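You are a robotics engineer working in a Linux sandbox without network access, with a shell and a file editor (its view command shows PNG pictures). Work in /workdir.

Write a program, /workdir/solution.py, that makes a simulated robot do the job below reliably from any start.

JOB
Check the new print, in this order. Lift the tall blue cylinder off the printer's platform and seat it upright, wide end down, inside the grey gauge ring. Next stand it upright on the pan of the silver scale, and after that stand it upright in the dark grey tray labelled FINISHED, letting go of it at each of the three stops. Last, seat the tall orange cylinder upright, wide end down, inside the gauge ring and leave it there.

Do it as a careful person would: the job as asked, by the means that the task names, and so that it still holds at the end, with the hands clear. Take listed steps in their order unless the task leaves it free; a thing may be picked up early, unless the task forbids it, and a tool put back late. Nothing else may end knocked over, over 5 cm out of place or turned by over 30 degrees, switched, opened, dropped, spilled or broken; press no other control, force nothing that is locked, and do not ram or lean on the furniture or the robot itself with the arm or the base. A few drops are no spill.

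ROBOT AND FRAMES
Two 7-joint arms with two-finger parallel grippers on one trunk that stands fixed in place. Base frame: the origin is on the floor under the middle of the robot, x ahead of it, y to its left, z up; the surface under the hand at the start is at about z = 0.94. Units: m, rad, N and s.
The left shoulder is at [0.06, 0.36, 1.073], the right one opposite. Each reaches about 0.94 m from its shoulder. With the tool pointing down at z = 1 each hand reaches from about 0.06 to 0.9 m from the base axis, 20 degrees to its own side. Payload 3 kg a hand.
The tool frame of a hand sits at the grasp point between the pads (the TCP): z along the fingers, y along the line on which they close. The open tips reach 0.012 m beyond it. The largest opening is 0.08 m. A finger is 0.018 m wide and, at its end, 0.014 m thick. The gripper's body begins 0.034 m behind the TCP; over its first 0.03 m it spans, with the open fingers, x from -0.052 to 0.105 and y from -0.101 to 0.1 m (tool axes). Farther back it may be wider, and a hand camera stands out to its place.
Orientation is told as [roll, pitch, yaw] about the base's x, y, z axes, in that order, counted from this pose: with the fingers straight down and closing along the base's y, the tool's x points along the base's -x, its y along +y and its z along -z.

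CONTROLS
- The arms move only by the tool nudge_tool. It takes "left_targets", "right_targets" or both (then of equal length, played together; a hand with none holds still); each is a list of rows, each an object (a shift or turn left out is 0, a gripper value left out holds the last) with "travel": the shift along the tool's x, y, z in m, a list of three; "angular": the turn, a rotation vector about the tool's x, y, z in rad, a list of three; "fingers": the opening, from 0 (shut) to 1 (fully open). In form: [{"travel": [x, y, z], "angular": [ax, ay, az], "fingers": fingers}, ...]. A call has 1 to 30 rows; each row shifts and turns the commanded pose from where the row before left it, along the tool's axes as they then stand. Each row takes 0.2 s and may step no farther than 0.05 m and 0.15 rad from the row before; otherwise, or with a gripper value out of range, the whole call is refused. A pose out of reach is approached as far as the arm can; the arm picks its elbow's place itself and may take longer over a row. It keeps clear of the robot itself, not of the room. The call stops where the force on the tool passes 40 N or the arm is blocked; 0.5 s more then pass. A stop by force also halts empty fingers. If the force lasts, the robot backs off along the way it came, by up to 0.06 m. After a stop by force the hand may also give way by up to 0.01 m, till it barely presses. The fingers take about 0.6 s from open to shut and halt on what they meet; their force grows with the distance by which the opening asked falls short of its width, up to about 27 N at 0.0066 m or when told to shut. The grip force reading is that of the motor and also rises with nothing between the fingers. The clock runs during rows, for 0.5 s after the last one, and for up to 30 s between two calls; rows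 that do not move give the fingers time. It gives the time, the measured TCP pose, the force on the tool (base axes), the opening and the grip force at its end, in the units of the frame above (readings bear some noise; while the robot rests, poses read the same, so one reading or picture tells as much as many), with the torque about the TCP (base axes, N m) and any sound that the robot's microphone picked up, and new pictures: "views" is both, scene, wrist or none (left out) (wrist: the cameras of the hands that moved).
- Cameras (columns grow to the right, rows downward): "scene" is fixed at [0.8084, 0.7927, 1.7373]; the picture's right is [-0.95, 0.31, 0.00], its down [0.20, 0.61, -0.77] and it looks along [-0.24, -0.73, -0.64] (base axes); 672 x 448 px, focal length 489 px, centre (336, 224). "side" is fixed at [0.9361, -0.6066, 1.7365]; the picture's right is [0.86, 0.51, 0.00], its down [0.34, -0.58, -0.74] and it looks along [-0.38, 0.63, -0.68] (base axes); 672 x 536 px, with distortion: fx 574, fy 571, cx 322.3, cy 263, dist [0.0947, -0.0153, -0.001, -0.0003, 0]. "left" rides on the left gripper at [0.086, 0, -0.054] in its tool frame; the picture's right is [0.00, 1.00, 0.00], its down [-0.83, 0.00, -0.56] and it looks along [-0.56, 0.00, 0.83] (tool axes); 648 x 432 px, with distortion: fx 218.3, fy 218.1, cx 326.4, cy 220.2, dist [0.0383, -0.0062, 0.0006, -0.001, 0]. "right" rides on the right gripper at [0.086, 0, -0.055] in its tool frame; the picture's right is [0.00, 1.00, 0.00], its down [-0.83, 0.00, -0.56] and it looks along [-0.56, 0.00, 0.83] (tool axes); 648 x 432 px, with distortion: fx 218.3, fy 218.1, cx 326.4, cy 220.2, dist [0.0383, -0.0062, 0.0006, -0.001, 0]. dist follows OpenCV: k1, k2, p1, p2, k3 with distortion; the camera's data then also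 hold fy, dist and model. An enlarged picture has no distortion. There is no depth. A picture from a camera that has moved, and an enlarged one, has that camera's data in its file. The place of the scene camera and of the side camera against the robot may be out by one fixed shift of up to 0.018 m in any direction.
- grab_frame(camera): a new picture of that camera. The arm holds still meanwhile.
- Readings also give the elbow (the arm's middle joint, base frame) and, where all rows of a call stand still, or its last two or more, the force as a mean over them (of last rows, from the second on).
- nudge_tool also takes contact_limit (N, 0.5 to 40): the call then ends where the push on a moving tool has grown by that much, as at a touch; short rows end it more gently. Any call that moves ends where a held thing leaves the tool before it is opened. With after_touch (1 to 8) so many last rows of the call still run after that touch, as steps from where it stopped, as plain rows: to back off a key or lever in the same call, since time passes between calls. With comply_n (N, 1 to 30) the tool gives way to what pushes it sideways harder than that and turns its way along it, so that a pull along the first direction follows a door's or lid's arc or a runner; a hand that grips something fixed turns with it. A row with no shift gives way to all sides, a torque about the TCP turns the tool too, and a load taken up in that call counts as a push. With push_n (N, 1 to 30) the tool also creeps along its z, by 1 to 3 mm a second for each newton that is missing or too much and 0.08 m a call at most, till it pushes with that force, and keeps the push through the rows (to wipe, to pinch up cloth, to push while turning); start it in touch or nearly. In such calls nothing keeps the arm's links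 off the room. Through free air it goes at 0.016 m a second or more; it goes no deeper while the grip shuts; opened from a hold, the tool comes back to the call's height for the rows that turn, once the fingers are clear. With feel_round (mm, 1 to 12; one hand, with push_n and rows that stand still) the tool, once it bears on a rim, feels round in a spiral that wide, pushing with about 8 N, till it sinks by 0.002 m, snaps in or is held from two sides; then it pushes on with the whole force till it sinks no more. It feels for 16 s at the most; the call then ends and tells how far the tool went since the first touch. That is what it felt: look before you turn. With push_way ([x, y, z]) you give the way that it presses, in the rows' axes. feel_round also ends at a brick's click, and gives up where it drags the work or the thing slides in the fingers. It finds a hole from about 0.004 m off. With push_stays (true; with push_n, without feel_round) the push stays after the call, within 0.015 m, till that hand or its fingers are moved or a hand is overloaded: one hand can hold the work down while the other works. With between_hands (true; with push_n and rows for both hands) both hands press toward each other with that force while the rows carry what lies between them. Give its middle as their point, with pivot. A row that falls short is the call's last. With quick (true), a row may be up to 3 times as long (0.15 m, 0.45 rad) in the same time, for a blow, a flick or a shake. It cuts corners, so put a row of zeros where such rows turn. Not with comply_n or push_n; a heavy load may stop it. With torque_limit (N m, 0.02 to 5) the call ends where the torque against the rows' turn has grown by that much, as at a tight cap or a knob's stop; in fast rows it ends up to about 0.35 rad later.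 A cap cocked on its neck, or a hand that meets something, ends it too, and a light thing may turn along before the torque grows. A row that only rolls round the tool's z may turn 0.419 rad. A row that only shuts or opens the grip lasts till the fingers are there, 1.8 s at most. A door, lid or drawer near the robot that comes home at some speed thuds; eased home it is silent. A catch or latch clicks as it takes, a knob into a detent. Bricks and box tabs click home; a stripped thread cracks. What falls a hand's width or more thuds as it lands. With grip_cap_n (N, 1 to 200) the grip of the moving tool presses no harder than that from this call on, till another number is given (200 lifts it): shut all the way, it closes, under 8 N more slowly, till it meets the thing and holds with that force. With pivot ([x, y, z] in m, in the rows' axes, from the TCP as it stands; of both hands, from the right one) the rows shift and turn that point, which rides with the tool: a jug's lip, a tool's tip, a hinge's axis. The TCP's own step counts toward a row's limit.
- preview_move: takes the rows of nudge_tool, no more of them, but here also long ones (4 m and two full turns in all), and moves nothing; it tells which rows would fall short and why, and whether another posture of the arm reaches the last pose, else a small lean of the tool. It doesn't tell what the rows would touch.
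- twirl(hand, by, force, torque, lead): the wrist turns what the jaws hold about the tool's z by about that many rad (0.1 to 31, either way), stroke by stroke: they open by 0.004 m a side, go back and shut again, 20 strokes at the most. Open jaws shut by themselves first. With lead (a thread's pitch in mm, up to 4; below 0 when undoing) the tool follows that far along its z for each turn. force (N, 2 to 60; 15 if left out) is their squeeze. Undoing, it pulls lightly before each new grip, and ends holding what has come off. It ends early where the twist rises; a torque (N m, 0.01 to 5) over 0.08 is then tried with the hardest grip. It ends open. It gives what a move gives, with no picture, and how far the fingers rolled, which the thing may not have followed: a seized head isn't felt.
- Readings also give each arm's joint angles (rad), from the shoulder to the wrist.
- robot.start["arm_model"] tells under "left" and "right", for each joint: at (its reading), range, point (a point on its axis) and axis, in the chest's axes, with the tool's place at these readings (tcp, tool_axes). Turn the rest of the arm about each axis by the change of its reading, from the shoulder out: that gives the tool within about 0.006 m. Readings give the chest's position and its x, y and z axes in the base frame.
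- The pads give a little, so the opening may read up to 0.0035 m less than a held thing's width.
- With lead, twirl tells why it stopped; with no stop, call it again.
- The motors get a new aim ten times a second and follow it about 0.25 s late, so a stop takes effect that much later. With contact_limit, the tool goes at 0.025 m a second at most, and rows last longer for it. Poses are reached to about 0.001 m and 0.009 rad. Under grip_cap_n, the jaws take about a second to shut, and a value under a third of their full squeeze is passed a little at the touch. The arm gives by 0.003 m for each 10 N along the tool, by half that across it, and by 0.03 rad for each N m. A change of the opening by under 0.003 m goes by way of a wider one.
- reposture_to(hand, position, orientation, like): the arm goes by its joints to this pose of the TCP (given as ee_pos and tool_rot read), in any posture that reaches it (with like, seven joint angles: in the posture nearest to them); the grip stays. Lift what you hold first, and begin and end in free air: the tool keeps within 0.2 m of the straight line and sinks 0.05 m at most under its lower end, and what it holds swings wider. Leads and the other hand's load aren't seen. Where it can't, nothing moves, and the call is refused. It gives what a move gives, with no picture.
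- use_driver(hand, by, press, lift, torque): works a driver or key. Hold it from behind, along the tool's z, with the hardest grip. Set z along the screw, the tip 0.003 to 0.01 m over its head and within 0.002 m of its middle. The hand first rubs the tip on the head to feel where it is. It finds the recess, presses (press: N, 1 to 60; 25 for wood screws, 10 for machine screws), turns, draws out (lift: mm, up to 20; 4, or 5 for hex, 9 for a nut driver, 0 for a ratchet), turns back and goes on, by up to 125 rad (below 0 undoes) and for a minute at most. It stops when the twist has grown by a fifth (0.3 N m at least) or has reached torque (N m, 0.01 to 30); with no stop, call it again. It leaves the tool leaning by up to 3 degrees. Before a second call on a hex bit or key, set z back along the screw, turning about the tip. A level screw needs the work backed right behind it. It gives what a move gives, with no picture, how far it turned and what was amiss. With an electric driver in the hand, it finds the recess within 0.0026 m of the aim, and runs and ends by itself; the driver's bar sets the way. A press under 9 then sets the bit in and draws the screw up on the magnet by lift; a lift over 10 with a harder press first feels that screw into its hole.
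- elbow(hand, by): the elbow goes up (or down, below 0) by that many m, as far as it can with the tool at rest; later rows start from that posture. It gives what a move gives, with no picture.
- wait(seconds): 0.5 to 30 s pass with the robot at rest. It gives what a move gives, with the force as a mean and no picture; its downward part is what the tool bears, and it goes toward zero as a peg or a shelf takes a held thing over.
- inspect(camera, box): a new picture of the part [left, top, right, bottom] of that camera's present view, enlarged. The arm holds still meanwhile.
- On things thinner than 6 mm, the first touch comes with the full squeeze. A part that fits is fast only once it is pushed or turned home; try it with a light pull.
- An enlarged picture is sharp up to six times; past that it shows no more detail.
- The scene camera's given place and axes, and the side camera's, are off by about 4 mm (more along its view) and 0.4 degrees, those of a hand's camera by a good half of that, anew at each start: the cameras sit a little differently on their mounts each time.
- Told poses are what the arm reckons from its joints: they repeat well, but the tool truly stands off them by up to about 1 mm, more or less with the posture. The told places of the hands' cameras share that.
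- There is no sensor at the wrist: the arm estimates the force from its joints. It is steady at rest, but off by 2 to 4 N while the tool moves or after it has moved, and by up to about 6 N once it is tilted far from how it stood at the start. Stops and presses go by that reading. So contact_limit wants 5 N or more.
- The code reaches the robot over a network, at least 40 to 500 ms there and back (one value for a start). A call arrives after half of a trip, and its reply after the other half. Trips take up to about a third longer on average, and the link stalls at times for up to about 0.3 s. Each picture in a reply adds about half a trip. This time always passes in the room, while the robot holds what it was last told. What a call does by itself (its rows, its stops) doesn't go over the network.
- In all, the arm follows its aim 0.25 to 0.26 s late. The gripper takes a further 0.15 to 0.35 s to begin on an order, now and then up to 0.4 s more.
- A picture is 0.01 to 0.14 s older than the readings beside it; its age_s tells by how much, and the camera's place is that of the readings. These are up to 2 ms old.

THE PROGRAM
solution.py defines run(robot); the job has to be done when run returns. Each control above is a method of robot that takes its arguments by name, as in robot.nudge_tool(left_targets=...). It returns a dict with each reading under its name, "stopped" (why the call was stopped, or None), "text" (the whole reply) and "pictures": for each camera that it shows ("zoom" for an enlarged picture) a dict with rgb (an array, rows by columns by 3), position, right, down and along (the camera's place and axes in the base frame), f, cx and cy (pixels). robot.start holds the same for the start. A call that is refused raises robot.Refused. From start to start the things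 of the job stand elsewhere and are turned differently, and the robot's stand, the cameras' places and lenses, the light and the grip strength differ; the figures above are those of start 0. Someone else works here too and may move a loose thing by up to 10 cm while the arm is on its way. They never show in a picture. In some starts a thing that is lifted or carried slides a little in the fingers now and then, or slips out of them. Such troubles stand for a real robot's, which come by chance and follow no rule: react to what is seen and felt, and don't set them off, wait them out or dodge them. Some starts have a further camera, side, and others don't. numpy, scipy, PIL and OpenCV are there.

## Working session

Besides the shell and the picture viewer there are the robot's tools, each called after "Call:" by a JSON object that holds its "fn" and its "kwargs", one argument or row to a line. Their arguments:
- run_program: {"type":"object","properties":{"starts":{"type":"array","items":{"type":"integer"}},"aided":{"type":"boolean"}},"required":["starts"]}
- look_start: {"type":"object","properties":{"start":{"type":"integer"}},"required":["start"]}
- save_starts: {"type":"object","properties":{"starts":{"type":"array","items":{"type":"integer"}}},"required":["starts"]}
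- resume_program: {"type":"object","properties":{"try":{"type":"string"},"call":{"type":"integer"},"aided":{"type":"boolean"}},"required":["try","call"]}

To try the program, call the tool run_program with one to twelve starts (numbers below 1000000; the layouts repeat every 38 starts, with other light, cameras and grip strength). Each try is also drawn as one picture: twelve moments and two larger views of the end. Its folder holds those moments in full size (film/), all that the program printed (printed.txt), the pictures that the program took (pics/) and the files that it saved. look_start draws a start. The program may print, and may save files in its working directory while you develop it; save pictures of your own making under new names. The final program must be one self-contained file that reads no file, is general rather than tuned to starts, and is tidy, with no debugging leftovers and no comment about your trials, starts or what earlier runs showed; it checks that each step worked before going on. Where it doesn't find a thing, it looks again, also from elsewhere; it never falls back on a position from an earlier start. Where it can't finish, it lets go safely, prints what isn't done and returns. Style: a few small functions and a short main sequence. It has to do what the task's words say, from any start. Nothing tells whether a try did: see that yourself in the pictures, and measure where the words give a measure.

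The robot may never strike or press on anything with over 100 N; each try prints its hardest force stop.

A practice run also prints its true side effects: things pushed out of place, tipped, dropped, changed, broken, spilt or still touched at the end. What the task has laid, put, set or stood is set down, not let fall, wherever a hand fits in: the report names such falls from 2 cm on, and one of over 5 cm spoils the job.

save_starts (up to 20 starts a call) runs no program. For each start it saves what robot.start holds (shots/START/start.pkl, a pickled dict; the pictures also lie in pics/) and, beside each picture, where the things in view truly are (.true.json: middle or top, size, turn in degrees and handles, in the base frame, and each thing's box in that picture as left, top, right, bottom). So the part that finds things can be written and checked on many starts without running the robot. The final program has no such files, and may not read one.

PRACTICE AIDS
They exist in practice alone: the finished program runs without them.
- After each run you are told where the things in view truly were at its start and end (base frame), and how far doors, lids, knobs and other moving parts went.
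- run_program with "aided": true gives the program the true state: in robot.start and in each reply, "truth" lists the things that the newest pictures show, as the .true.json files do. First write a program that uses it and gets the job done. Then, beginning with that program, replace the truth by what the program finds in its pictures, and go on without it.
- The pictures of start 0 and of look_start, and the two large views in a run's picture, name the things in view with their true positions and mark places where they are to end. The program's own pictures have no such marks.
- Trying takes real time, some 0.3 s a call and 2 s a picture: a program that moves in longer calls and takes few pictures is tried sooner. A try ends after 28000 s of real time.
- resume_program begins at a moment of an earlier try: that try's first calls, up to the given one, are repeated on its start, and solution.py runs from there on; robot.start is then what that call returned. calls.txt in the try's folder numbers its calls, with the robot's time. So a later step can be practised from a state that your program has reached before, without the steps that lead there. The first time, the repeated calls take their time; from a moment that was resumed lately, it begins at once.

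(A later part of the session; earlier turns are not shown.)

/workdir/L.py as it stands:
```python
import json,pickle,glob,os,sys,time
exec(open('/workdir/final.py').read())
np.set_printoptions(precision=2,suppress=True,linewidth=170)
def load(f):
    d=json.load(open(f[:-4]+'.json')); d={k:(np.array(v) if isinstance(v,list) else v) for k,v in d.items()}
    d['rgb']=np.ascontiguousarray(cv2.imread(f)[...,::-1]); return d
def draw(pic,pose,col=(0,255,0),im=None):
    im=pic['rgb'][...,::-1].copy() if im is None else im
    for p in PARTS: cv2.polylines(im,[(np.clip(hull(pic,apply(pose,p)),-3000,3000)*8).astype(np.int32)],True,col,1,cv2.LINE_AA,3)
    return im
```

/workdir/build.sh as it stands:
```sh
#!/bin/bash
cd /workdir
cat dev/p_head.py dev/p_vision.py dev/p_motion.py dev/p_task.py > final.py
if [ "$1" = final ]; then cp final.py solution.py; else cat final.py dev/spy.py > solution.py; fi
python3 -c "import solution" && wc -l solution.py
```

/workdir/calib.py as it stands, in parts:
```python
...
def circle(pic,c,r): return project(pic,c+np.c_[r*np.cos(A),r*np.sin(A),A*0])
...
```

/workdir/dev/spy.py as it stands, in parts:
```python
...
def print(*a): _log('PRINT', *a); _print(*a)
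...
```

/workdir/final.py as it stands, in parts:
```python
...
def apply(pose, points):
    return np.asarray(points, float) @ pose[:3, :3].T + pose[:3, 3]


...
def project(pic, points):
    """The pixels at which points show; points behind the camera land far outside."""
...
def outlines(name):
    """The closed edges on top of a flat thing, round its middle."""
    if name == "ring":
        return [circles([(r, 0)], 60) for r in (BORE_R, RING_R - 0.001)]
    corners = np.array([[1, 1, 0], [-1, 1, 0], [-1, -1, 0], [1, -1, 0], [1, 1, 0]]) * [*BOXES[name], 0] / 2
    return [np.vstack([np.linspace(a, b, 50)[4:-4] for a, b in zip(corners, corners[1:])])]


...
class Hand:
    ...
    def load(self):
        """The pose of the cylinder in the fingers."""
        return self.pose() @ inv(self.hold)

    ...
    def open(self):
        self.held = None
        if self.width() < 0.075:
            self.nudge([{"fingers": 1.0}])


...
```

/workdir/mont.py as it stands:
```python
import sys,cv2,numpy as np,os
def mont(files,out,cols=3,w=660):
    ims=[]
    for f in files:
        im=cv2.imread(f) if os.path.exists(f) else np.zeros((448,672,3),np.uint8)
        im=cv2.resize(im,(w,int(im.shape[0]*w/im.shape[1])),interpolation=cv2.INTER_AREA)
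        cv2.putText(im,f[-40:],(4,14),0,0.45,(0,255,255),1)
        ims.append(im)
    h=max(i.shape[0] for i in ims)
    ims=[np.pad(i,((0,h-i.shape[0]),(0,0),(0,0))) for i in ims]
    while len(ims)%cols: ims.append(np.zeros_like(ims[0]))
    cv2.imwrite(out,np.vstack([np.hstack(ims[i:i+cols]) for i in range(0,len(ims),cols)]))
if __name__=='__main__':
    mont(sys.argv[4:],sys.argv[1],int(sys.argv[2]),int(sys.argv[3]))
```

```bash
cd /workdir && sed -i 's/^_INJECT = .*/_INJECT = 2/' dev/spy.py && ./build.sh
```

```text
1004 solution.py
```

Call:
{"fn": "run_program", "kwargs": {
  "starts": [15,17,19,20],
  "aided": true
}}

```text
start 15: the program ran to its end; ended at 437 s after 273 calls; force stops 0; side effects: none; picture: runs/032_start15/film.png
truly, at the start (base frame, m): cylinder middle [0.91, -0.167, 1.113], turned 90.0 degrees; gauge ring top [0.58, 0.02, 0.946], turned 90.0 degrees; bench scale pan top [0.462, -0.15, 0.958], turned 90.0 degrees; finished tray top [0.564, 0.243, 0.944], turned 43.0 degrees; cylinder middle [0.378, 0.138, 1.009], turned -24.0 degrees; bench scale middle [0.48, -0.15, 0.949], turned 90.0 degrees; bench scale tare button middle [0.566, -0.095, 0.959], slid to -0.0 (shut 0.0, open 0.002); finished tray middle [0.564, 0.243, 0.957], turned 43.0 degrees; gauge ring middle [0.58, 0.02, 0.952], turned 90.0 degrees; cube with shifted layers middle [0.731, 0.327, 0.952], turned 136.0 degrees
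truly, at the end (base frame, m): cylinder middle [0.561, 0.244, 1.013], turned 66.0 degrees; gauge ring top [0.589, 0.013, 0.946], turned 91.0 degrees; bench scale pan top [0.462, -0.15, 0.958], turned 90.0 degrees; finished tray top [0.564, 0.243, 0.944], turned 43.0 degrees; cylinder middle [0.589, 0.013, 1.015], turned -23.0 degrees
truly, parts that move: bench scale tare button slides from 0 (shut) to 2 (open) mm: -0 at the start, -0 to -0 on the way, -0 at the end; filament feed lever turns from 0 (shut) to 60 (open) degrees: -0 at the start, -0 to -0 on the way, -0 at the end; print head slides from -5 (shut) to 125 (open) mm: -0 at the start, -0 to -0 on the way, -0 at the end; print platform slides from 0 (shut) to 160 (open) mm: 0 at the start, 0 to 0 on the way, -0 at the end; upright cable chain slides from -2 (shut) to 168 (open) mm: 0 at the start, 0 to 0.1 on the way, 0.1 at the end; printer gantry slides from 0 (shut) to 168 (open) mm: 0 at the start, 0 to 0.1 on the way, 0.1 at the end; printer stop key slides from 0 (shut) to 3 (open) mm: -0 at the start, -0 to -0 on the way, -0 at the end; printer heat key slides from 0 (shut) to 3 (open) mm: -0 at the start, -0 to -0 on the way, -0 at the end
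Setback: injected drop.
Setback: injected drop.
Setback: the blue cylinder was lying and had to be turned first.
Setback: the blue cylinder was lying and had to be turned first.
Setback: can't find: blue.
Setback: the blue cylinder was lying and had to be turned first.

start 17: the program ran to its end; ended at 292 s after 171 calls; force stops 0; side effects: none; picture: runs/032_start17/film.png
truly, at the start (base frame, m): cylinder middle [0.86, -0.217, 1.113], turned 90.0 degrees; gauge ring top [0.53, -0.03, 0.946], turned 90.0 degrees; bench scale pan top [0.412, -0.2, 0.958], turned 90.0 degrees; finished tray top [0.541, 0.235, 0.944], turned -67.0 degrees; cylinder middle [0.314, 0.246, 1.009], turned 135.0 degrees; bench scale tare button middle [0.516, -0.145, 0.959], slid to -0.0 (shut 0.0, open 0.002); finished tray middle [0.541, 0.235, 0.957], turned -67.0 degrees; bench scale middle [0.43, -0.2, 0.949], turned 90.0 degrees; print platform middle [0.86, -0.217, 1.036], slid to 0.0 (shut 0.0, open 0.16); glue stick cap middle [0.79, 0.285, 1.022], turned -100.0 degrees; filament feed lever middle [0.935, -0.196, 1.361], turned to -0.0 degrees (shut 0.0, open 60.0); cube with shifted layers middle [0.681, 0.277, 0.952], turned 136.0 degrees; print head middle [0.954, -0.173, 1.289], slid to -0.0 (shut -0.005, open 0.125); end of the filament strand middle [0.935, -0.163, 1.38], turned 90.0 degrees; gauge ring middle [0.53, -0.03, 0.952], turned 90.0 degrees; upright cable chain middle [0.929, -0.094, 1.155], slid to 0.0 (shut -0.002, open 0.168)
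truly, at the end (base frame, m): cylinder middle [0.539, 0.237, 1.013], turned 161.0 degrees; gauge ring top [0.54, -0.026, 0.946], turned 90.0 degrees; bench scale pan top [0.412, -0.2, 0.958], turned 90.0 degrees; finished tray top [0.541, 0.235, 0.944], turned -67.0 degrees; cylinder middle [0.54, -0.026, 1.015], turned 114.0 degrees; cone middle [0.533, 0.635, 0.971], turned 136.0 degrees
truly, parts that move: bench scale tare button slides from 0 (shut) to 2 (open) mm: -0 at the start, -0 to -0 on the way, -0 at the end; print platform slides from 0 (shut) to 160 (open) mm: 0 at the start, 0 to 0 on the way, -0 at the end; filament feed lever turns from 0 (shut) to 60 (open) degrees: -0 at the start, -0 to -0 on the way, -0 at the end; print head slides from -5 (shut) to 125 (open) mm: -0 at the start, -0 to -0 on the way, -0 at the end; upright cable chain slides from -2 (shut) to 168 (open) mm: 0 at the start, 0 to 0.1 on the way, 0.1 at the end; printer print key slides from 0 (shut) to 3 (open) mm: -0 at the start, -0 to -0 on the way, -0 at the end; printer home key slides from 0 (shut) to 3 (open) mm: -0 at the start, -0 to -0 on the way, -0 at the end; printer stop key slides from 0 (shut) to 3 (open) mm: -0 at the start, -0 to -0 on the way, -0 at the end
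Setback: injected drop.
Setback: injected drop.

start 19: the program ran to its end; ended at 318 s after 223 calls; force stops 0; side effects: none; picture: runs/032_start19/film.png
truly, at the start (base frame, m): cylinder middle [0.96, -0.217, 1.113], turned 90.0 degrees; gauge ring top [0.63, -0.03, 0.946], turned 90.0 degrees; bench scale pan top [0.512, -0.2, 0.958], turned 90.0 degrees; finished tray top [0.647, 0.132, 0.944], turned 178.0 degrees; cylinder middle [0.395, 0.211, 1.009], turned -167.0 degrees; bench scale middle [0.53, -0.2, 0.949], turned 90.0 degrees; finished tray middle [0.647, 0.132, 0.957], turned 178.0 degrees; bench scale tare button middle [0.616, -0.145, 0.959], slid to -0.0 (shut 0.0, open 0.002); cube with shifted layers middle [0.781, 0.277, 0.952], turned 136.0 degrees; gauge ring middle [0.63, -0.03, 0.952], turned 90.0 degrees; glue stick cap middle [0.89, 0.285, 1.022], turned -100.0 degrees
truly, at the end (base frame, m): cylinder middle [0.643, 0.135, 1.013], turned 162.0 degrees; gauge ring top [0.641, -0.023, 0.946], turned 90.0 degrees; bench scale pan top [0.512, -0.2, 0.958], turned 90.0 degrees; finished tray top [0.647, 0.132, 0.944], turned 178.0 degrees; cylinder middle [0.641, -0.023, 1.015], turned 164.0 degrees
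truly, parts that move: bench scale tare button slides from 0 (shut) to 2 (open) mm: -0 at the start, -0 to -0 on the way, -0 at the end; print head slides from -5 (shut) to 125 (open) mm: -0 at the start, -0 to -0 on the way, -0 at the end; filament feed lever turns from 0 (shut) to 60 (open) degrees: -0 at the start, -0 to -0 on the way, -0 at the end; print platform slides from 0 (shut) to 160 (open) mm: 0 at the start, 0 to 0 on the way, 0 at the end; upright cable chain slides from -2 (shut) to 168 (open) mm: 0 at the start, 0 to 0.1 on the way, 0.1 at the end; printer gantry slides from 0 (shut) to 168 (open) mm: 0 at the start, 0 to 0.1 on the way, 0.1 at the end; printer stop key slides from 0 (shut) to 3 (open) mm: -0 at the start, -0 to -0 on the way, -0 at the end; printer heat key slides from 0 (shut) to 3 (open) mm: -0 at the start, -0 to -0 on the way, -0 at the end
Setback: injected drop.
Setback: not where it was: scale.
Setback: the right hand didn't get where it should.
Setback: injected drop.

start 20: the program ran to its end; ended at 1264 s after 609 calls; force stops 0; side effects: blue cylinder tipped; blue cylinder on the floor; blue cylinder was dropped, not set down; picture: runs/032_start20/film.png
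truly, at the start (base frame, m): cylinder middle [0.91, -0.217, 1.113], turned 90.0 degrees; gauge ring top [0.58, -0.03, 0.946], turned 90.0 degrees; bench scale pan top [0.462, -0.2, 0.958], turned 90.0 degrees; finished tray top [0.559, 0.208, 0.944], turned -108.0 degrees; cylinder middle [0.334, 0.017, 1.009], turned -166.0 degrees; finished tray middle [0.559, 0.208, 0.957], turned -108.0 degrees; bench scale middle [0.48, -0.2, 0.949], turned 90.0 degrees; bench scale tare button middle [0.566, -0.145, 0.959], slid to -0.0 (shut 0.0, open 0.002); gauge ring middle [0.58, -0.03, 0.952], turned 90.0 degrees; cube with shifted layers middle [0.731, 0.277, 0.952], turned 136.0 degrees; glue stick cap middle [0.84, 0.285, 1.022], turned -100.0 degrees; glue stick middle [0.84, 0.285, 0.982], turned -100.0 degrees
truly, at the end (base frame, m): gauge ring top [0.588, -0.026, 0.946], turned 90.0 degrees; bench scale pan top [0.462, -0.2, 0.958], turned 90.0 degrees; finished tray top [0.559, 0.209, 0.944], turned -108.0 degrees; cylinder middle [0.334, 0.017, 1.009], turned -166.0 degrees
truly, parts that move: bench scale tare button slides from 0 (shut) to 2 (open) mm: -0 at the start, -0 to -0 on the way, -0 at the end; print head slides from -5 (shut) to 125 (open) mm: -0 at the start, -0 to -0 on the way, -0 at the end; print platform slides from 0 (shut) to 160 (open) mm: 0 at the start, 0 to 0 on the way, 0 at the end; upright cable chain slides from -2 (shut) to 168 (open) mm: 0 at the start, 0 to 0 on the way, 0 at the end; printer gantry slides from 0 (shut) to 168 (open) mm: 0 at the start, 0 to 0.1 on the way, 0.1 at the end; printer stop key slides from 0 (shut) to 3 (open) mm: -0 at the start, -0 to -0 on the way, -0 at the end; printer heat key slides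 from 0 (shut) to 3 (open) mm: -0 at the start, -0 to -0 on the way, -0 at the end; printer park key slides from 0 (shut) to 3 (open) mm: -0 at the start, -0 to -0 on the way, -0 at the end
Setback: injected drop.
Setback: can't find: blue.
Setback: can't find: blue.
Setback: can't find: blue.
Setback: can't find: blue.
Setback: can't find: blue.
Setback: can't find: blue.
Setback: can't find: blue.
Setback: can't find: blue.
Setback: can't find: blue.
Setback: can't find: blue.
Setback: can't find: blue.
Not done: the blue cylinder to the tray.
Not done: the orange cylinder to the ring.
```

```bash
cd /workdir && cat runs/032_start15/log.txt | cut -c1-220 | sed -n 1,400p | grep -v '^\[[0-9]* [0-9]*s\]   move' | head -150
```

```text
[7 5s] look right scale:(475.0,-150.0,958.0) err(-5.0,-0.0,0.0) tray:(555.0,237.5,975.0) err(-9.0,-5.5,0.0) ring:(575.0,20.0,964.0) err(-5.0,0.0,0.0) blue:(904.8,-168.1,1047.3) err(-5.4,-0.9,3.3)  orange:NONE 7.4s
[9 5s] look left orange:(377.3,139.4,939.6) err(-0.3,1.4,-0.4)  ring:(577.5,22.5,964.0) err(-2.5,2.5,0.0) 1.6s
[10 5s] PLAN blue ring right tilt 45 yaw 13 along 0.112 0.3s
[14 18s] look right blue:(902.8,-170.0,1046.4) err(-7.4,-2.7,2.4)  orange:NONE 3.3s
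[17 23s] look right blue:(902.7,-170.0,1046.5) err(-7.4,-2.7,2.5)  0.8s
[23 36s] INJECT drop blue ring (586.8,5.6,1126.0) dir 358
[24 38s] PRINT Setback: injected drop.
[31 43s] look right blue:(558.4,37.1,967.7) err(-5.5,-1.9,3.7)  ring:(575.0,17.5,964.0) err(-5.0,-2.5,0.0) orange:NONE 4.0s
[32 43s] PLAN blue ring left tilt 0 yaw -33 along 0.112 0.7s
[35 52s] look left blue:(565.9,40.3,964.1) err(2.1,1.4,0.1)  orange:NONE 1.3s
[38 55s] look left blue:(566.2,40.6,964.0) err(2.4,1.7,-0.0)  0.9s
[43 65s] look left ring:(580.0,22.5,964.0) err(0.0,2.5,0.0) orange:NONE 0.2s
[45 65s] ring (581.7,20.8,962.2)err(1.7,0.8,-1.8)
[48 67s] hold tcp in cyl (0.6,-2.8,112.7) tilt 0.1 lean 0.3 err(2.6,1.6,-0.3) 
[50 76s] set_down foot (586.0,18.0,946.2) yaw -34 clear 0.121
[54 80s] look left blue:(586.9,17.3,945.3) err(2.6,0.6,-0.7)  ring:(585.0,17.5,964.0) err(1.0,0.5,0.0) 1.1s
[61 85s] look right blue:(580.2,18.2,947.5) err(-3.7,1.2,1.5)  scale:(475.0,-150.0,958.0) err(-5.0,-0.0,0.0) orange:NONE 7.2s
[62 85s] PLAN blue scale right tilt 0 yaw 36 along 0.112 0.5s
[66 98s] look right blue:(583.2,15.0,950.9) err(-1.4,-1.8,4.9)  orange:(374.2,135.8,945.3) err(-3.5,-1.9,5.3)  2.9s
[69 102s] look right blue:(583.4,15.3,952.3) err(-1.5,-1.7,6.3)  1.6s
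[75 113s] look right scale:(480.0,-155.0,958.0) err(-0.0,-5.0,0.0) orange:(374.5,136.6,945.3) err(-3.3,-0.9,5.3)  2.7s
[78 118s] hold tcp in cyl (1.3,-0.6,112.2) tilt -0.0 lean 0.6 err(-3.1,-1.0,5.3) 
[80 123s] set_down foot (462.7,-154.4,964.5) yaw 28 clear 0.184
[84 126s] look right blue:(461.6,-154.9,964.5) err(-3.3,-1.5,6.5)  scale:(477.5,-150.0,958.0) err(-2.5,-0.0,0.0) 2.4s
[91 132s] look right blue:(460.0,-153.9,961.9) err(-4.8,-0.5,3.9)  tray:(555.0,237.5,975.0) err(-9.0,-5.5,0.0) orange:NONE 5.7s
[92 132s] PLAN blue tray left tilt 10 yaw -52 along 0.112 0.3s
[95 144s] look left blue:(467.0,-152.1,957.3) err(2.2,1.0,-0.7)  orange:NONE 0.9s
[98 147s] look left blue:(467.3,-152.0,957.9) err(2.6,0.9,-0.1)  0.7s
[103 157s] INJECT drop blue tray (511.6,42.8,1122.1) dir 23
[104 159s] PRINT Setback: injected drop.
[112 164s] look right blue:(457.0,12.0,980.7) lean99 err(-6.1,-4.2,5.6) truetilt 97 tray:(555.0,237.5,975.0) err(-9.0,-5.5,0.0) orange:NONE 6.6s
[113 164s] PLAN blue tray right tilt 15 yaw 20 along 0.112 0.0s
[117 175s] look right blue:(458.4,17.5,977.0) lean97 err(-5.6,-2.1,4.9) truetilt 97 orange:(373.0,135.6,944.3) err(-4.8,-1.9,4.3)  1.9s
[120 179s] look right blue:(458.5,17.9,977.3) lean97 err(-5.5,-1.7,5.1) truetilt 97 0.5s
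[123 192s] aside (692.4,64.9,958.8) T 83 yaw -69 0.6s
[124 192s]   preview right hand would fall short: row 2, 4 (row 2: the arm is stretched; short by 0.014 m and 0.052 rad; no clear posture reaches the last pose from here; it does wi
[125 192s]   preview right hand would fall short: row 2, 3, 4 (row 2: the arm is stretched; short by 0.026 m and 0.105 rad; no clear posture reaches the last pose from here; it does
[126 192s]   preview right hand would fall short: row 2, 3, 4 (row 2: the arm is stretched; short by 0.037 m and 0.157 rad; no clear posture reaches the last pose from here; it does
[127 192s]   preview right hand would fall short: row 2, 3, 4 (row 2: the arm is stretched; short by 0.047 m and 0.122 rad; no clear posture reaches the last pose from here; it does
[128 192s]   preview right hand would fall short: row 2, 3, 4 (row 2: the arm is stretched; short by 0.067 m and 0.175 rad; no clear posture reaches the last pose from here)
[129 192s]   preview right hand would fall short: row 2, 3, 4 (row 2: the arm is stretched; short by 0.076 m and 0.192 rad; no clear posture reaches the last pose from here)
[130 192s]   preview right hand would fall short: row 2, 3, 4 (row 2: the arm is stretched; short by 0.088 m and 0.209 rad; no clear posture reaches the last pose from here)
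[131 192s]   preview right hand would fall short: row 2, 4 (row 2: the arm is stretched; short by 0.007 m and 0.035 rad; no clear posture reaches the last pose from here; it does wi
[137 208s] PRINT Setback: the blue cylinder was lying and had to be turned first.
[143 214s] look right blue:(729.0,-102.7,976.0) lean98 err(-6.0,-1.6,3.0) truetilt 97 tray:(557.5,245.0,975.0) err(-6.5,2.0,0.0) orange:NONE 3.8s
[144 214s] PLAN blue tray left tilt 15 yaw -72 along 0.112 0.0s
[147 223s] look left blue:(736.6,-102.2,971.6) lean97 err(1.9,-1.0,-1.1) truetilt 97 orange:NONE 1.1s
[150 226s] look left blue:(736.9,-102.1,972.0) lean97 err(2.1,-0.8,-0.4) truetilt 97 0.7s
[153 240s] aside (485.9,442.5,958.8) T 82 yaw -95 0.5s
[159 255s] PRINT Setback: the blue cylinder was lying and had to be turned first.
[166 260s] look right blue:NONE tray:(555.0,237.5,975.0) err(-9.0,-5.5,0.0) orange:NONE 6.0s
[169 260s] look left blue:(474.0,335.3,971.0) lean97 err(0.4,1.5,-1.1) truetilt 97 tray:(560.0,242.5,975.0) err(-4.0,-0.5,0.0) orange:(377.4,139.3,939.6) err(-0.3,1.4,-0.4)  3.8s
[170 260s] PLAN blue tray left tilt -37 yaw 84 along 0.112 0.0s
[173 275s] look left blue:(470.7,334.9,969.9) lean97 err(-2.4,1.0,-1.9) truetilt 97 orange:NONE 1.4s
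[177 277s] look left blue:NONE 0.4s
[177 277s] PRINT Setback: can't find: blue.
[183 284s] look right blue:NONE tray:(557.5,242.5,975.0) err(-6.5,-0.5,0.0) orange:NONE 4.3s
[186 284s] look left blue:(433.6,430.4,952.1) lean90 err(4.4,3.0,-12.3) truetilt 97 tray:(560.0,242.5,975.0) err(-4.0,-0.5,0.0) orange:(377.3,138.9,939.4) err(-0.3,0.9,-0.6)  4.3s
[187 284s] PLAN blue tray left tilt -37 yaw 62 along 0.112 0.0s
[190 296s] look left blue:(424.8,430.8,970.4) lean97 err(-2.3,1.8,-1.5) truetilt 97 orange:NONE 0.9s
[193 299s] look left blue:(425.0,430.9,970.1) lean97 err(-2.2,2.0,-2.0) truetilt 97 0.8s
[197 314s] aside (582.5,425.0,1052.0) T 60 yaw 7 0.3s
[203 327s] PRINT Setback: the blue cylinder was lying and had to be turned first.
[209 331s] look right blue:NONE tray:(557.5,235.0,975.0) err(-6.5,-8.0,0.0) orange:NONE 5.4s
[212 331s] look left blue:(580.3,428.0,938.8) err(0.5,1.1,-1.2)  tray:(560.0,242.5,975.0) err(-4.0,-0.5,0.0) orange:(377.3,139.2,939.3) err(-0.3,1.2,-0.7)  4.4s
[213 331s] PLAN blue tray left tilt 0 yaw 7 along 0.112 0.4s
[216 345s] look left blue:(580.7,429.0,939.6) err(0.8,2.0,-0.4)  orange:NONE 1.6s
[219 348s] look left blue:(580.6,429.3,939.9) err(0.8,2.4,-0.1)  1.1s
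[224 359s] look left tray:(562.5,247.5,975.0) err(-1.5,4.5,0.0) orange:NONE 2.9s
[227 364s] hold tcp in cyl (-0.7,-2.7,112.6) tilt 0.2 lean 0.2 err(1.1,2.9,-0.9) 
[229 370s] set_down foot (562.5,247.3,944.2) yaw 7 clear 0.076
[233 374s] look left blue:(561.8,247.3,944.4) err(0.9,3.3,0.4)  tray:(560.0,245.0,975.0) err(-4.0,2.0,0.0) 3.2s
[241 381s] look right orange:NONE ring:(580.0,15.0,964.0) err(-4.0,-2.0,0.0) blue:(555.7,243.7,945.3) err(-5.1,-0.2,1.3)  6.7s
[244 381s] look left orange:(377.4,139.4,939.4) err(-0.2,1.2,-0.6)  ring:(580.0,17.5,964.0) err(-4.0,0.5,0.0) blue:(561.6,245.3,942.8) err(0.8,1.5,-1.2)  2.6s
[245 381s] PLAN orange ring left tilt 0 yaw -35 along 0.112 0.7s
[249 396s] look left orange:(379.7,139.3,939.6) err(2.0,1.2,-0.4)  blue:(563.7,245.5,943.1) err(2.9,1.5,-0.9)  2.1s
[252 400s] look left orange:(380.0,139.1,939.7) err(2.4,1.1,-0.3)  1.0s
[257 411s] look left ring:(582.5,17.5,964.0) err(-1.5,0.5,0.0) blue:NONE 0.2s
[259 411s] ring (586.7,18.3,961.9)err(2.7,1.3,-2.1)
[262 413s] hold tcp in cyl (0.6,-2.7,112.1) tilt -0.0 lean 0.3 err(2.6,1.7,-0.2) 
[264 422s] set_down foot (591.9,14.8,945.7) yaw -34 clear 0.076
[268 426s] look left orange:(591.9,13.8,945.5) err(2.6,1.4,-0.5)  ring:(590.0,12.5,964.0) err(1.0,-0.5,0.0) 1.4s
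[269 426s] look left blue:NONE tray:NONE 1.9s
[271 426s] look right blue:(555.6,243.1,945.5) err(-5.2,-0.9,1.5)  tray:(560.0,240.0,975.0) err(-4.0,-3.0,0.0) 3.1s
[273 437s] END
```

```bash
cd /workdir && cat runs/032_start19/log.txt | cut -c1-220 | head -120
```

```text
[7 5s] look right scale:(525.0,-205.0,958.0) err(-5.0,-5.0,0.0) tray:(635.0,122.5,975.0) err(-12.0,-9.5,0.0) ring:(622.5,-35.0,964.0) err(-7.5,-5.0,0.0) blue:(956.4,-215.8,1040.3) err(-3.6,1.2,-3.7)  orange:NONE 6.2s
[9 5s] look left orange:(392.1,211.4,939.6) err(-2.6,0.3,-0.4)  ring:(625.0,-27.5,964.0) err(-5.0,2.5,0.0) 1.3s
[10 5s]   preview right hand would fall short: row 5 (row 5: the arm is stretched; short by 0.01 m and 0.0 rad; another posture of the arm reaches the last pose)
[11 5s] PLAN blue ring right tilt 50 yaw 9 along 0.112 0.4s
[14 19s] look right blue:(958.9,-216.3,1041.1) err(-1.1,1.0,-2.9)  orange:NONE 1.8s
[17 23s] look right blue:(958.9,-216.3,1041.5) err(-1.0,1.1,-2.5)  1.0s
[18 28s]   move right (957.8,-215.1,1153.2) F (-2.0,-0.1,1.9) w 0.08  
[19 30s]   move right (957.9,-215.5,1153.0) F (-1.9,0.0,0.6) w 0.032  
[23 36s] look right ring:(625.0,-27.5,964.0) err(-5.0,2.5,0.0) orange:NONE 0.2s
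[25 36s] ring (632.3,-28.7,960.6)err(2.3,1.3,-3.4)
[28 40s] hold tcp in cyl (-2.4,-0.6,111.4) tilt 50.7 lean 0.5 err(0.1,1.5,-1.9) 
[29 44s]   move right (646.4,-21.3,1084.4) F (-1.5,-0.4,-0.4) w 0.0318  
[30 50s]   move right (633.7,-28.0,1054.9) F (-0.2,-1.0,0.6) w 0.0318 STOP 27 (right hand): touch; the commanded pose now lies on the row's line, as far along a 
[30 50s] set_down foot (635.6,-26.5,943.5) yaw 31 clear 0.201
[34 56s] look right blue:(634.9,-25.3,944.1) err(-1.0,1.7,-1.9)  ring:(630.0,-27.5,964.0) err(-6.0,-0.5,0.0) 1.4s
[39 62s] look right blue:(630.7,-25.3,943.0) err(-5.2,1.6,-3.0)  scale:(525.0,-202.5,958.0) err(-5.0,-2.5,0.0) orange:NONE 3.0s
[40 62s] PLAN blue scale right tilt 10 yaw 30 along 0.112 0.3s
[43 70s] look right blue:(634.1,-27.8,945.3) err(-2.0,-0.7,-0.7)  orange:NONE 1.2s
[46 74s] look right blue:(634.8,-27.3,945.1) err(-1.4,-0.2,-0.9)  0.9s
[47 79s]   move right (634.5,-26.2,1056.6) F (-1.7,-0.7,-0.4) w 0.0798  
[48 81s]   move right (634.8,-27.1,1056.6) F (-1.1,-1.3,-0.5) w 0.032  
[51 86s] INJECT drop blue scale (525.0,-202.5,1122.0) dir 65
[52 88s] PRINT Setback: injected drop.
[57 93s] look right blue:(507.1,-230.4,956.3) err(-4.7,0.7,-1.7)  scale:(525.0,-202.5,958.0) err(-5.0,-2.5,0.0) orange:NONE 3.7s
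[58 93s] PLAN blue scale right tilt 0 yaw 16 along 0.112 0.5s
[61 100s] look right blue:(509.1,-231.1,957.8) err(-2.8,0.0,-0.2)  orange:NONE 1.5s
[64 104s] look right blue:(509.9,-230.6,957.6) err(-2.1,0.4,-0.4)  1.2s
[65 109s]   move right (510.2,-230.3,1070.0) F (-0.7,-0.3,1.1) w 0.08  
[66 110s]   move right (510.1,-230.4,1070.1) F (-0.3,-0.4,1.1) w 0.032  
[69 114s] look right scale:(982.5,-167.5,958.0) err(487.6,38.1,0.0) orange:NONE 2.0s
[69 114s] PRINT Setback: not where it was: scale.
[70 120s] PRINT Setback: the right hand didn't get where it should.
[70 120s] aside (912.5,-42.5,1052.0) T 0 yaw 20 0.2s
[71 120s]   preview right hand would fall short: row 1, 2, 3 (row 1: the arm is stretched; short by 0.159 m and 0.227 rad; no clear posture reaches the last pose from here)
[72 120s]   preview right hand would fall short: row 1, 2, 3 (row 1: the arm is stretched; short by 0.175 m and 0.244 rad; no clear posture reaches the last pose from here)
[73 120s]   preview right hand would fall short: row 1, 2, 3 (row 1: the arm is stretched; short by 0.193 m and 0.279 rad; no clear posture reaches the last pose from here)
[74 120s]   preview right hand would fall short: row 1, 2, 3, 4 (row 1: the arm is stretched; short by 0.15 m and 0.192 rad; no clear posture reaches the last pose from here)
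[75 120s]   preview right hand would fall short: row 1, 2, 3 (row 1: the arm is stretched; short by 0.213 m and 0.297 rad; no clear posture reaches the last pose from here)
[76 120s]   preview right hand would fall short: row 1, 2, 3, 4 (row 1: the arm is stretched; short by 0.161 m and 0.209 rad; no clear posture reaches the last pose from here)
[77 120s]   preview right hand would fall short: row 1, 2, 3 (row 1: the arm is stretched; short by 0.234 m and 0.332 rad; no clear posture reaches the last pose from here)
[78 120s]   preview right hand would fall short: row 1, 2, 3 (row 1: the arm is stretched; short by 0.256 m and 0.349 rad; no clear posture reaches the last pose from here)
[79 120s]   preview right hand would fall short: row 1, 2, 3 (row 1: the arm is stretched; short by 0.278 m and 0.367 rad; no clear posture reaches the last pose from here)
[80 120s]   preview right hand would fall short: row 1, 2, 3, 4 (row 1: the arm is stretched; short by 0.173 m and 0.209 rad; no clear posture reaches the last pose from here)
[81 120s]   preview right hand would fall short: row 1, 2, 3, 4 (row 1: the arm is stretched; short by 0.165 m and 0.209 rad; no clear posture reaches the last pose from here)
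[82 120s]   preview right hand would fall short: row 1, 2, 3, 4 (row 1: the arm is stretched; short by 0.183 m and 0.227 rad; no clear posture reaches the last pose from here)
[83 120s]   preview right hand would fall short: row 1, 2, 3, 4 (row 1: the arm is stretched; short by 0.178 m and 0.209 rad; no clear posture reaches the last pose from here)
[84 120s]   preview right hand would fall short: row 1, 2, 3, 4 (row 1: the arm is stretched; short by 0.155 m and 0.192 rad; no clear posture reaches the last pose from here)
[85 120s]   preview right hand would fall short: row 1, 2, 3, 4 (row 1: the arm is stretched; short by 0.196 m and 0.227 rad; no clear posture reaches the last pose from here)
[86 120s]   preview right hand would fall short: row 1, 2, 3, 4 (row 1: the arm is stretched; short by 0.172 m and 0.192 rad; no clear posture reaches the last pose from here)
[87 120s]   preview right hand would fall short: row 1, 2, 3, 4 (row 1: the arm is stretched; short by 0.189 m and 0.209 rad; no clear posture reaches the last pose from here)
[88 120s]   preview right hand would fall short: row 1, 2, 3 (row 1: the arm is stretched; short by 0.194 m and 0.227 rad; no clear posture reaches the last pose from here)
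[89 120s]   preview right hand would fall short: row 1, 2, 3, 4 (row 1: the arm is stretched; short by 0.183 m and 0.209 rad; no clear posture reaches the last pose from here)
[90 120s]   preview right hand would fall short: row 1, 2, 3, 4 (row 1: the arm is stretched; short by 0.207 m and 0.244 rad; no clear posture reaches the last pose from here)
[91 120s]   preview right hand would fall short: row 1, 2, 3 (row 1: the arm is stretched; short by 0.21 m and 0.262 rad; no clear posture reaches the last pose from here)
[92 120s]   preview right hand would fall short: row 1, 2, 3, 4 (row 1: the arm is stretched; short by 0.2 m and 0.244 rad; no clear posture reaches the last pose from here)
[93 120s]   preview right hand would fall short: row 1, 2, 3, 4 (row 1: the arm is stretched; short by 0.179 m and 0.192 rad; no clear posture reaches the last pose from here)
[94 120s]   preview right hand would fall short: row 1, 2, 3, 4 (row 1: the arm is stretched; short by 0.156 m and 0.122 rad; no clear posture reaches the last pose from here)
[95 120s]   preview right hand would fall short: row 1, 2, 3, 4 (row 1: the arm is stretched; short by 0.194 m and 0.209 rad; no clear posture reaches the last pose from here)
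[96 120s]   preview right hand would fall short: row 1, 2, 3, 4 (row 1: the arm is stretched; short by 0.219 m and 0.262 rad; no clear posture reaches the last pose from here)
[97 120s]   preview right hand would fall short: row 1, 2, 3, 4 (row 1: the arm is stretched; short by 0.169 m and 0.175 rad; no clear posture reaches the last pose from here)
[98 120s]   preview right hand would fall short: row 1, 2, 3, 4 (row 1: the arm is stretched; short by 0.162 m and 0.122 rad; no clear posture reaches the last pose from here)
[99 120s]   preview right hand would fall short: row 1, 2, 3 (row 1: the arm is stretched; short by 0.248 m and 0.297 rad; no clear posture reaches the last pose from here)
[100 120s]   preview right hand would fall short: row 1, 2, 3, 4 (row 1: the arm is stretched; short by 0.189 m and 0.209 rad; no clear posture reaches the last pose from here)
[101 120s]   preview right hand would fall short: row 1, 2, 3, 4 (row 1: the arm is stretched; short by 0.21 m and 0.244 rad; no clear posture reaches the last pose from here)
[102 120s]   preview right hand would fall short: row 1, 2, 3, 4 (row 1: the arm is stretched; short by 0.162 m and 0.192 rad; no clear posture reaches the last pose from here)
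[103 120s]   preview right hand would fall short: row 1, 2, 3, 4 (row 1: the arm is stretched; short by 0.176 m and 0.157 rad; no clear posture reaches the last pose from here)
[104 120s]   preview right hand would fall short: row 1, 2, 3 (row 1: the arm is stretched; short by 0.268 m and 0.332 rad; no clear posture reaches the last pose from here)
[105 120s]   preview right hand would fall short: row 1, 2, 3 (row 1: the arm is stretched; short by 0.29 m and 0.349 rad; no clear posture reaches the last pose from here)
[106 120s]   preview right hand would fall short: row 1, 2, 3, 4 (row 1: the arm is stretched; short by 0.206 m and 0.227 rad; no clear posture reaches the last pose from here)
[107 120s]   preview right hand would fall short: row 1, 2, 3, 4 (row 1: the arm is stretched; short by 0.176 m and 0.157 rad; no clear posture reaches the last pose from here)
[108 120s]   preview right hand would fall short: row 1, 2, 3, 4 (row 1: the arm is stretched; short by 0.186 m and 0.192 rad; no clear posture reaches the last pose from here)
[109 120s]   preview right hand would fall short: row 1, 2, 3, 4 (row 1: the arm is stretched; short by 0.169 m and 0.14 rad; no clear posture reaches the last pose from here)
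[110 120s]   preview right hand would fall short: row 1, 2, 3, 4 (row 1: the arm is stretched; short by 0.232 m and 0.262 rad; no clear posture reaches the last pose from here)
[112 132s]   move right (789.0,-142.2,1050.9) F (-0.7,-0.4,0.2) w 0.032 STOP 17 (right hand): touch; the commanded pose now lies on the row's line, as far along a 
[118 141s] look right blue:NONE scale:(525.0,-202.5,958.0) err(-5.0,-2.5,0.0) orange:NONE 1.5s
[121 141s] look left blue:(786.3,-141.2,937.5) err(-3.5,-0.3,-2.5)  scale:(520.0,-192.5,958.0) err(-10.0,7.5,0.0) orange:(392.0,211.3,939.3) err(-2.7,0.2,-0.7)  2.6s
[122 141s] PLAN blue scale right tilt 20 yaw -3 along 0.112 0.3s
[126 150s] look right blue:(787.7,-140.0,938.6) err(-2.1,1.2,-1.4)  orange:NONE 2.0s
[129 154s] look right blue:(787.9,-140.1,938.7) err(-2.0,1.0,-1.3)  0.8s
[130 159s]   move right (787.3,-140.2,1051.3) F (-0.2,-0.1,2.0) w 0.0796  
[131 160s]   move right (787.4,-140.4,1051.2) F (-0.4,0.1,1.3) w 0.032  
[135 166s] look right scale:(525.0,-202.5,958.0) err(-5.0,-3.4,0.0) orange:(391.0,212.0,938.1) err(-3.9,0.9,-1.9)  3.2s
[138 172s] hold tcp in cyl (-1.9,-0.8,113.6) tilt 19.5 lean 0.8 err(-1.0,0.9,-2.1) truetilt 1
[139 175s]   move right (505.1,-204.9,1088.2) F (-0.6,-1.2,-0.1) w 0.032  
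[140 178s]   move right (505.2,-205.3,1069.9) F (0.4,0.4,0.7) w 0.032 STOP 11 (right hand): touch; the commanded pose now lies on the row's line, as far along a 
[140 178s] set_down foot (506.4,-203.9,956.3) yaw 31 clear 0.313
[144 182s] look right blue:(505.3,-204.8,956.7) err(-1.6,0.4,-1.3)  scale:(527.5,-205.0,958.0) err(-2.5,-5.0,0.0) 3.2s
[148 188s] look right blue:(502.8,-204.4,955.9) err(-3.9,0.8,-2.1)  tray:(635.0,125.0,975.0) err(-12.0,-7.0,0.0) orange:NONE 3.3s
[149 188s] PLAN blue tray right tilt 20 yaw 19 along 0.112 0.4s
[152 195s] look right blue:(505.1,-204.3,956.4) err(-1.6,1.0,-1.6)  orange:NONE 1.1s
[155 198s] look right blue:(505.3,-204.2,957.0) err(-1.4,1.0,-1.0)  1.1s
[156 203s]   move right (506.3,-204.1,1069.2) F (0.4,1.6,0.9) w 0.08  
[157 205s]   move right (506.3,-204.4,1069.0) F (0.4,0.0,0.4) w 0.032  
[160 209s] INJECT drop blue tray (534.7,-130.2,1122.4) dir 127
[161 212s] PRINT Setback: injected drop.
[166 216s] look right blue:(547.0,-154.2,956.3) err(-4.8,0.8,-1.7)  tray:(635.0,125.0,975.0) err(-12.0,-7.0,0.0) orange:NONE 3.6s
[167 216s] PLAN blue tray left tilt 10 yaw -47 along 0.112 0.6s
[170 226s] look left blue:(551.0,-153.8,958.0) err(-0.9,1.1,-0.0)  orange:NONE 1.5s
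[173 229s] look left blue:(550.8,-153.9,958.6) err(-1.0,0.9,0.6)  1.0s
[174 234s]   move left (550.3,-154.8,1071.5) F (-0.8,0.3,2.6) w 0.08  
[175 236s]   move left (550.4,-154.7,1071.2) F (-0.8,0.6,2.7) w 0.032  
[179 241s] look left tray:(642.5,135.0,975.0) err(-4.5,3.0,0.0) orange:NONE 3.5s
[182 247s] hold tcp in cyl (-1.0,0.7,114.7) tilt 9.6 lean 0.7 err(-0.4,-0.4,-1.7) 
[183 251s]   move left (641.9,135.1,1074.5) F (-0.2,-0.9,0.6) w 0.032  
[184 253s]   move left (642.5,135.9,1056.7) F (0.8,-0.5,2.4) w 0.032 STOP 9 (left hand): touch; the commanded pose now lies on the row's line, as far along as  
[184 253s] set_down foot (643.6,134.9,942.0) yaw -22 clear 0.113
[188 257s] look left blue:(641.1,135.8,945.4) err(-1.9,0.7,1.4)  tray:(645.0,135.0,975.0) err(-2.0,3.0,0.0) 3.0s
[192 264s] look right orange:NONE ring:(627.5,-30.0,964.0) err(-7.5,-3.0,0.0) blue:(637.4,137.1,940.8) err(-5.4,1.9,-3.2)  2.3s
[195 264s] look left orange:(392.3,211.3,939.7) err(-2.4,0.3,-0.3)  ring:(630.0,-25.0,964.0) err(-5.0,2.0,0.0) blue:(640.4,134.1,942.5) err(-2.4,-0.9,-1.5)  2.7s
[196 264s] PLAN orange ring right tilt 30 yaw 60 along 0.112 0.7s
[200 276s] look right orange:(394.0,212.0,938.7) err(-0.9,1.2,-1.3)  blue:(642.8,136.8,942.9) err(0.0,2.0,-1.1)  2.4s
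[203 280s] look right orange:(394.2,212.2,939.8) err(-0.7,1.5,-0.2)  1.5s
[204 286s]   move right (394.2,212.5,1051.5) F (-2.1,-1.1,-0.5) w 0.0798  
[205 287s]   move right (394.5,212.7,1051.1) F (-2.3,-1.9,-0.5) w 0.032  
[208 292s] look right ring:(632.5,-25.0,964.0) err(-2.5,2.0,0.0) blue:NONE 0.2s
[210 292s] ring (635.9,-25.6,961.4)err(0.9,1.4,-2.6)
[213 295s] hold tcp in cyl (0.9,0.0,112.5) tilt 30.4 lean 0.1 err(-1.3,0.4,-1.2) 
[214 298s]   move right (652.5,-16.8,1084.7) F (0.1,-0.4,-1.0) w 0.032  
[215 304s]   move right (641.3,-22.0,1057.0) F (-0.9,-0.5,-0.1) w 0.032 STOP 26 (right hand): touch; the commanded pose now lies on the row's line, as far along a 
[215 304s] set_down foot (640.7,-22.7,944.5) yaw 30 clear 0.059
```

View /workdir/runs/032_start20/film.png

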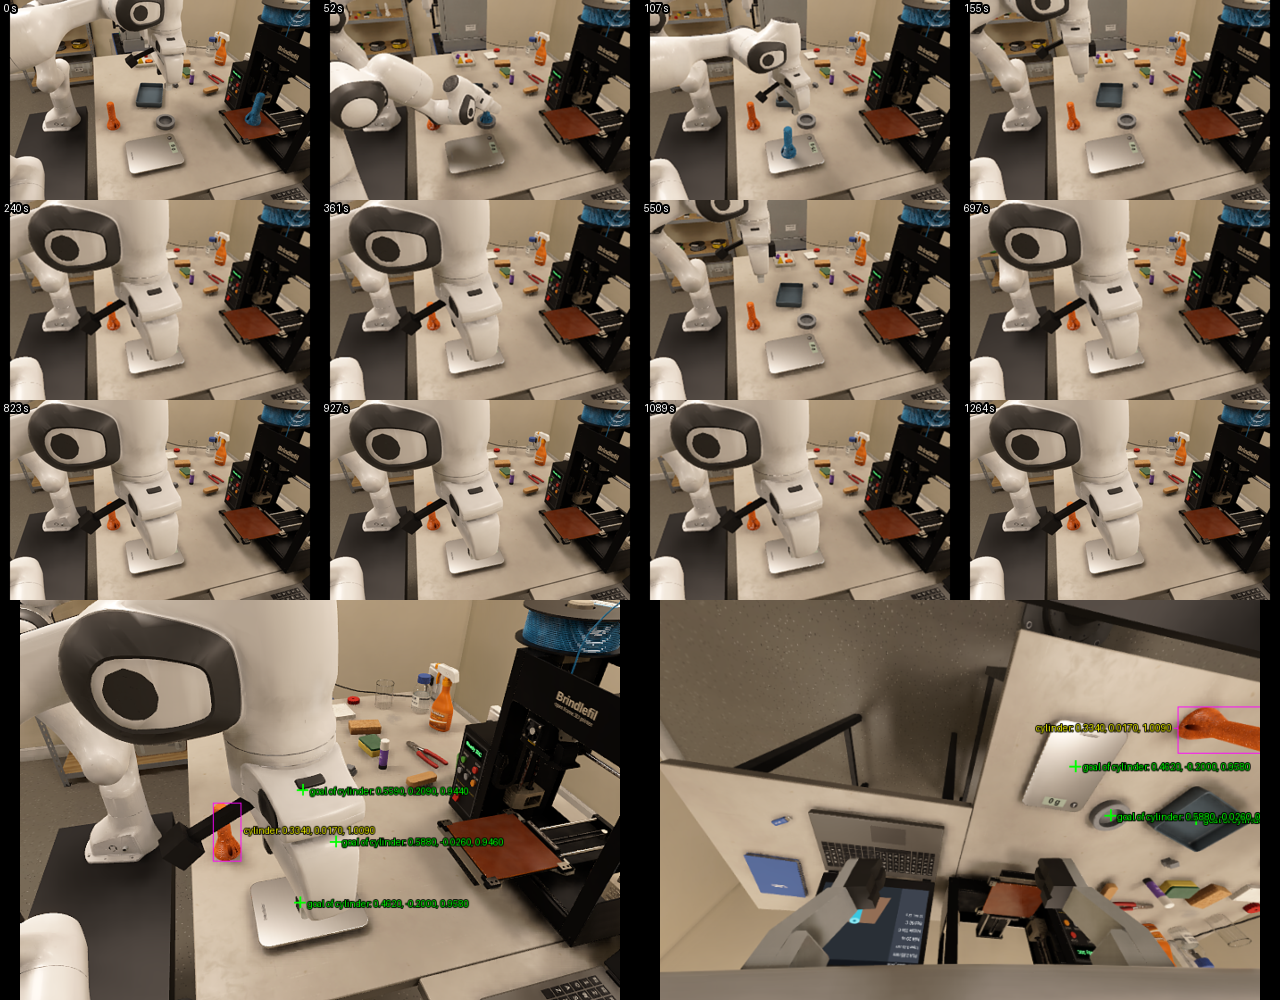

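```bash
cd /workdir && cat showfind.py && python3 - <<'E'
import pickle, numpy as np, cv2
import final as S
V = pickle.load(open('runs/032_start19/fits.pkl','rb'))
for v in V:
    if v['kind']=='flat' and v['name']=='scale' and 66<=v['call']<=70:
        pic=v['pic']; img=pic['rgb'].copy()
        for pose,c in ((v['last'],(0,255,0)),(v['out'],(255,0,0))):
            px=S.project(pic,S.apply(pose,S.outlines('scale')[0]))
            for p in px.astype(int): cv2.circle(img,tuple(map(int,np.clip(p,-9999,9999))),1,c,-1)
        cv2.imwrite('mine/m1.png',cv2.resize(img,None,fx=1.6,fy=1.6)[...,::-1]); print(v['call'],v['last'][:3,3],v['out'][:3,3])
E
```

```text
from L import *
import mont
fs=[]
for a in sys.argv[1:]:
    run,calls=a.split(':'); V=pickle.load(open(f'runs/{run}/fits.pkl','rb'))
    for c in calls.split(','):
        col=c[-1]; c=int(c[:-1])
        v=[v for v in V if v['kind']=='find' and v['call']<=c and v['colour'][0]==col][-1]; pic=v['pic']; im=pic['rgb'][...,::-1].copy()
        for b in blobs(pic,v['colour']): cv2.polylines(im,[b],True,(0,0,255))
        F=find_cylinders(pic,v['colour'],v.get('last'))
        for p,k in zip(F,((0,255,0),(255,255,0),(255,0,255),(0,255,255))): draw(pic,p,k,im)
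        print(run,v['call'],[(p[:3,3].round(3).tolist(),round(lean(p))) for p in F])
        fs.append(f'/tmp/{run}_{c}.png'); cv2.imwrite(fs[-1],im)
mont.mont(fs,'mine/m1.png',3,560)
69 [ 0.525  -0.2025  0.958 ] [ 0.9825 -0.1675  0.958 ]
```

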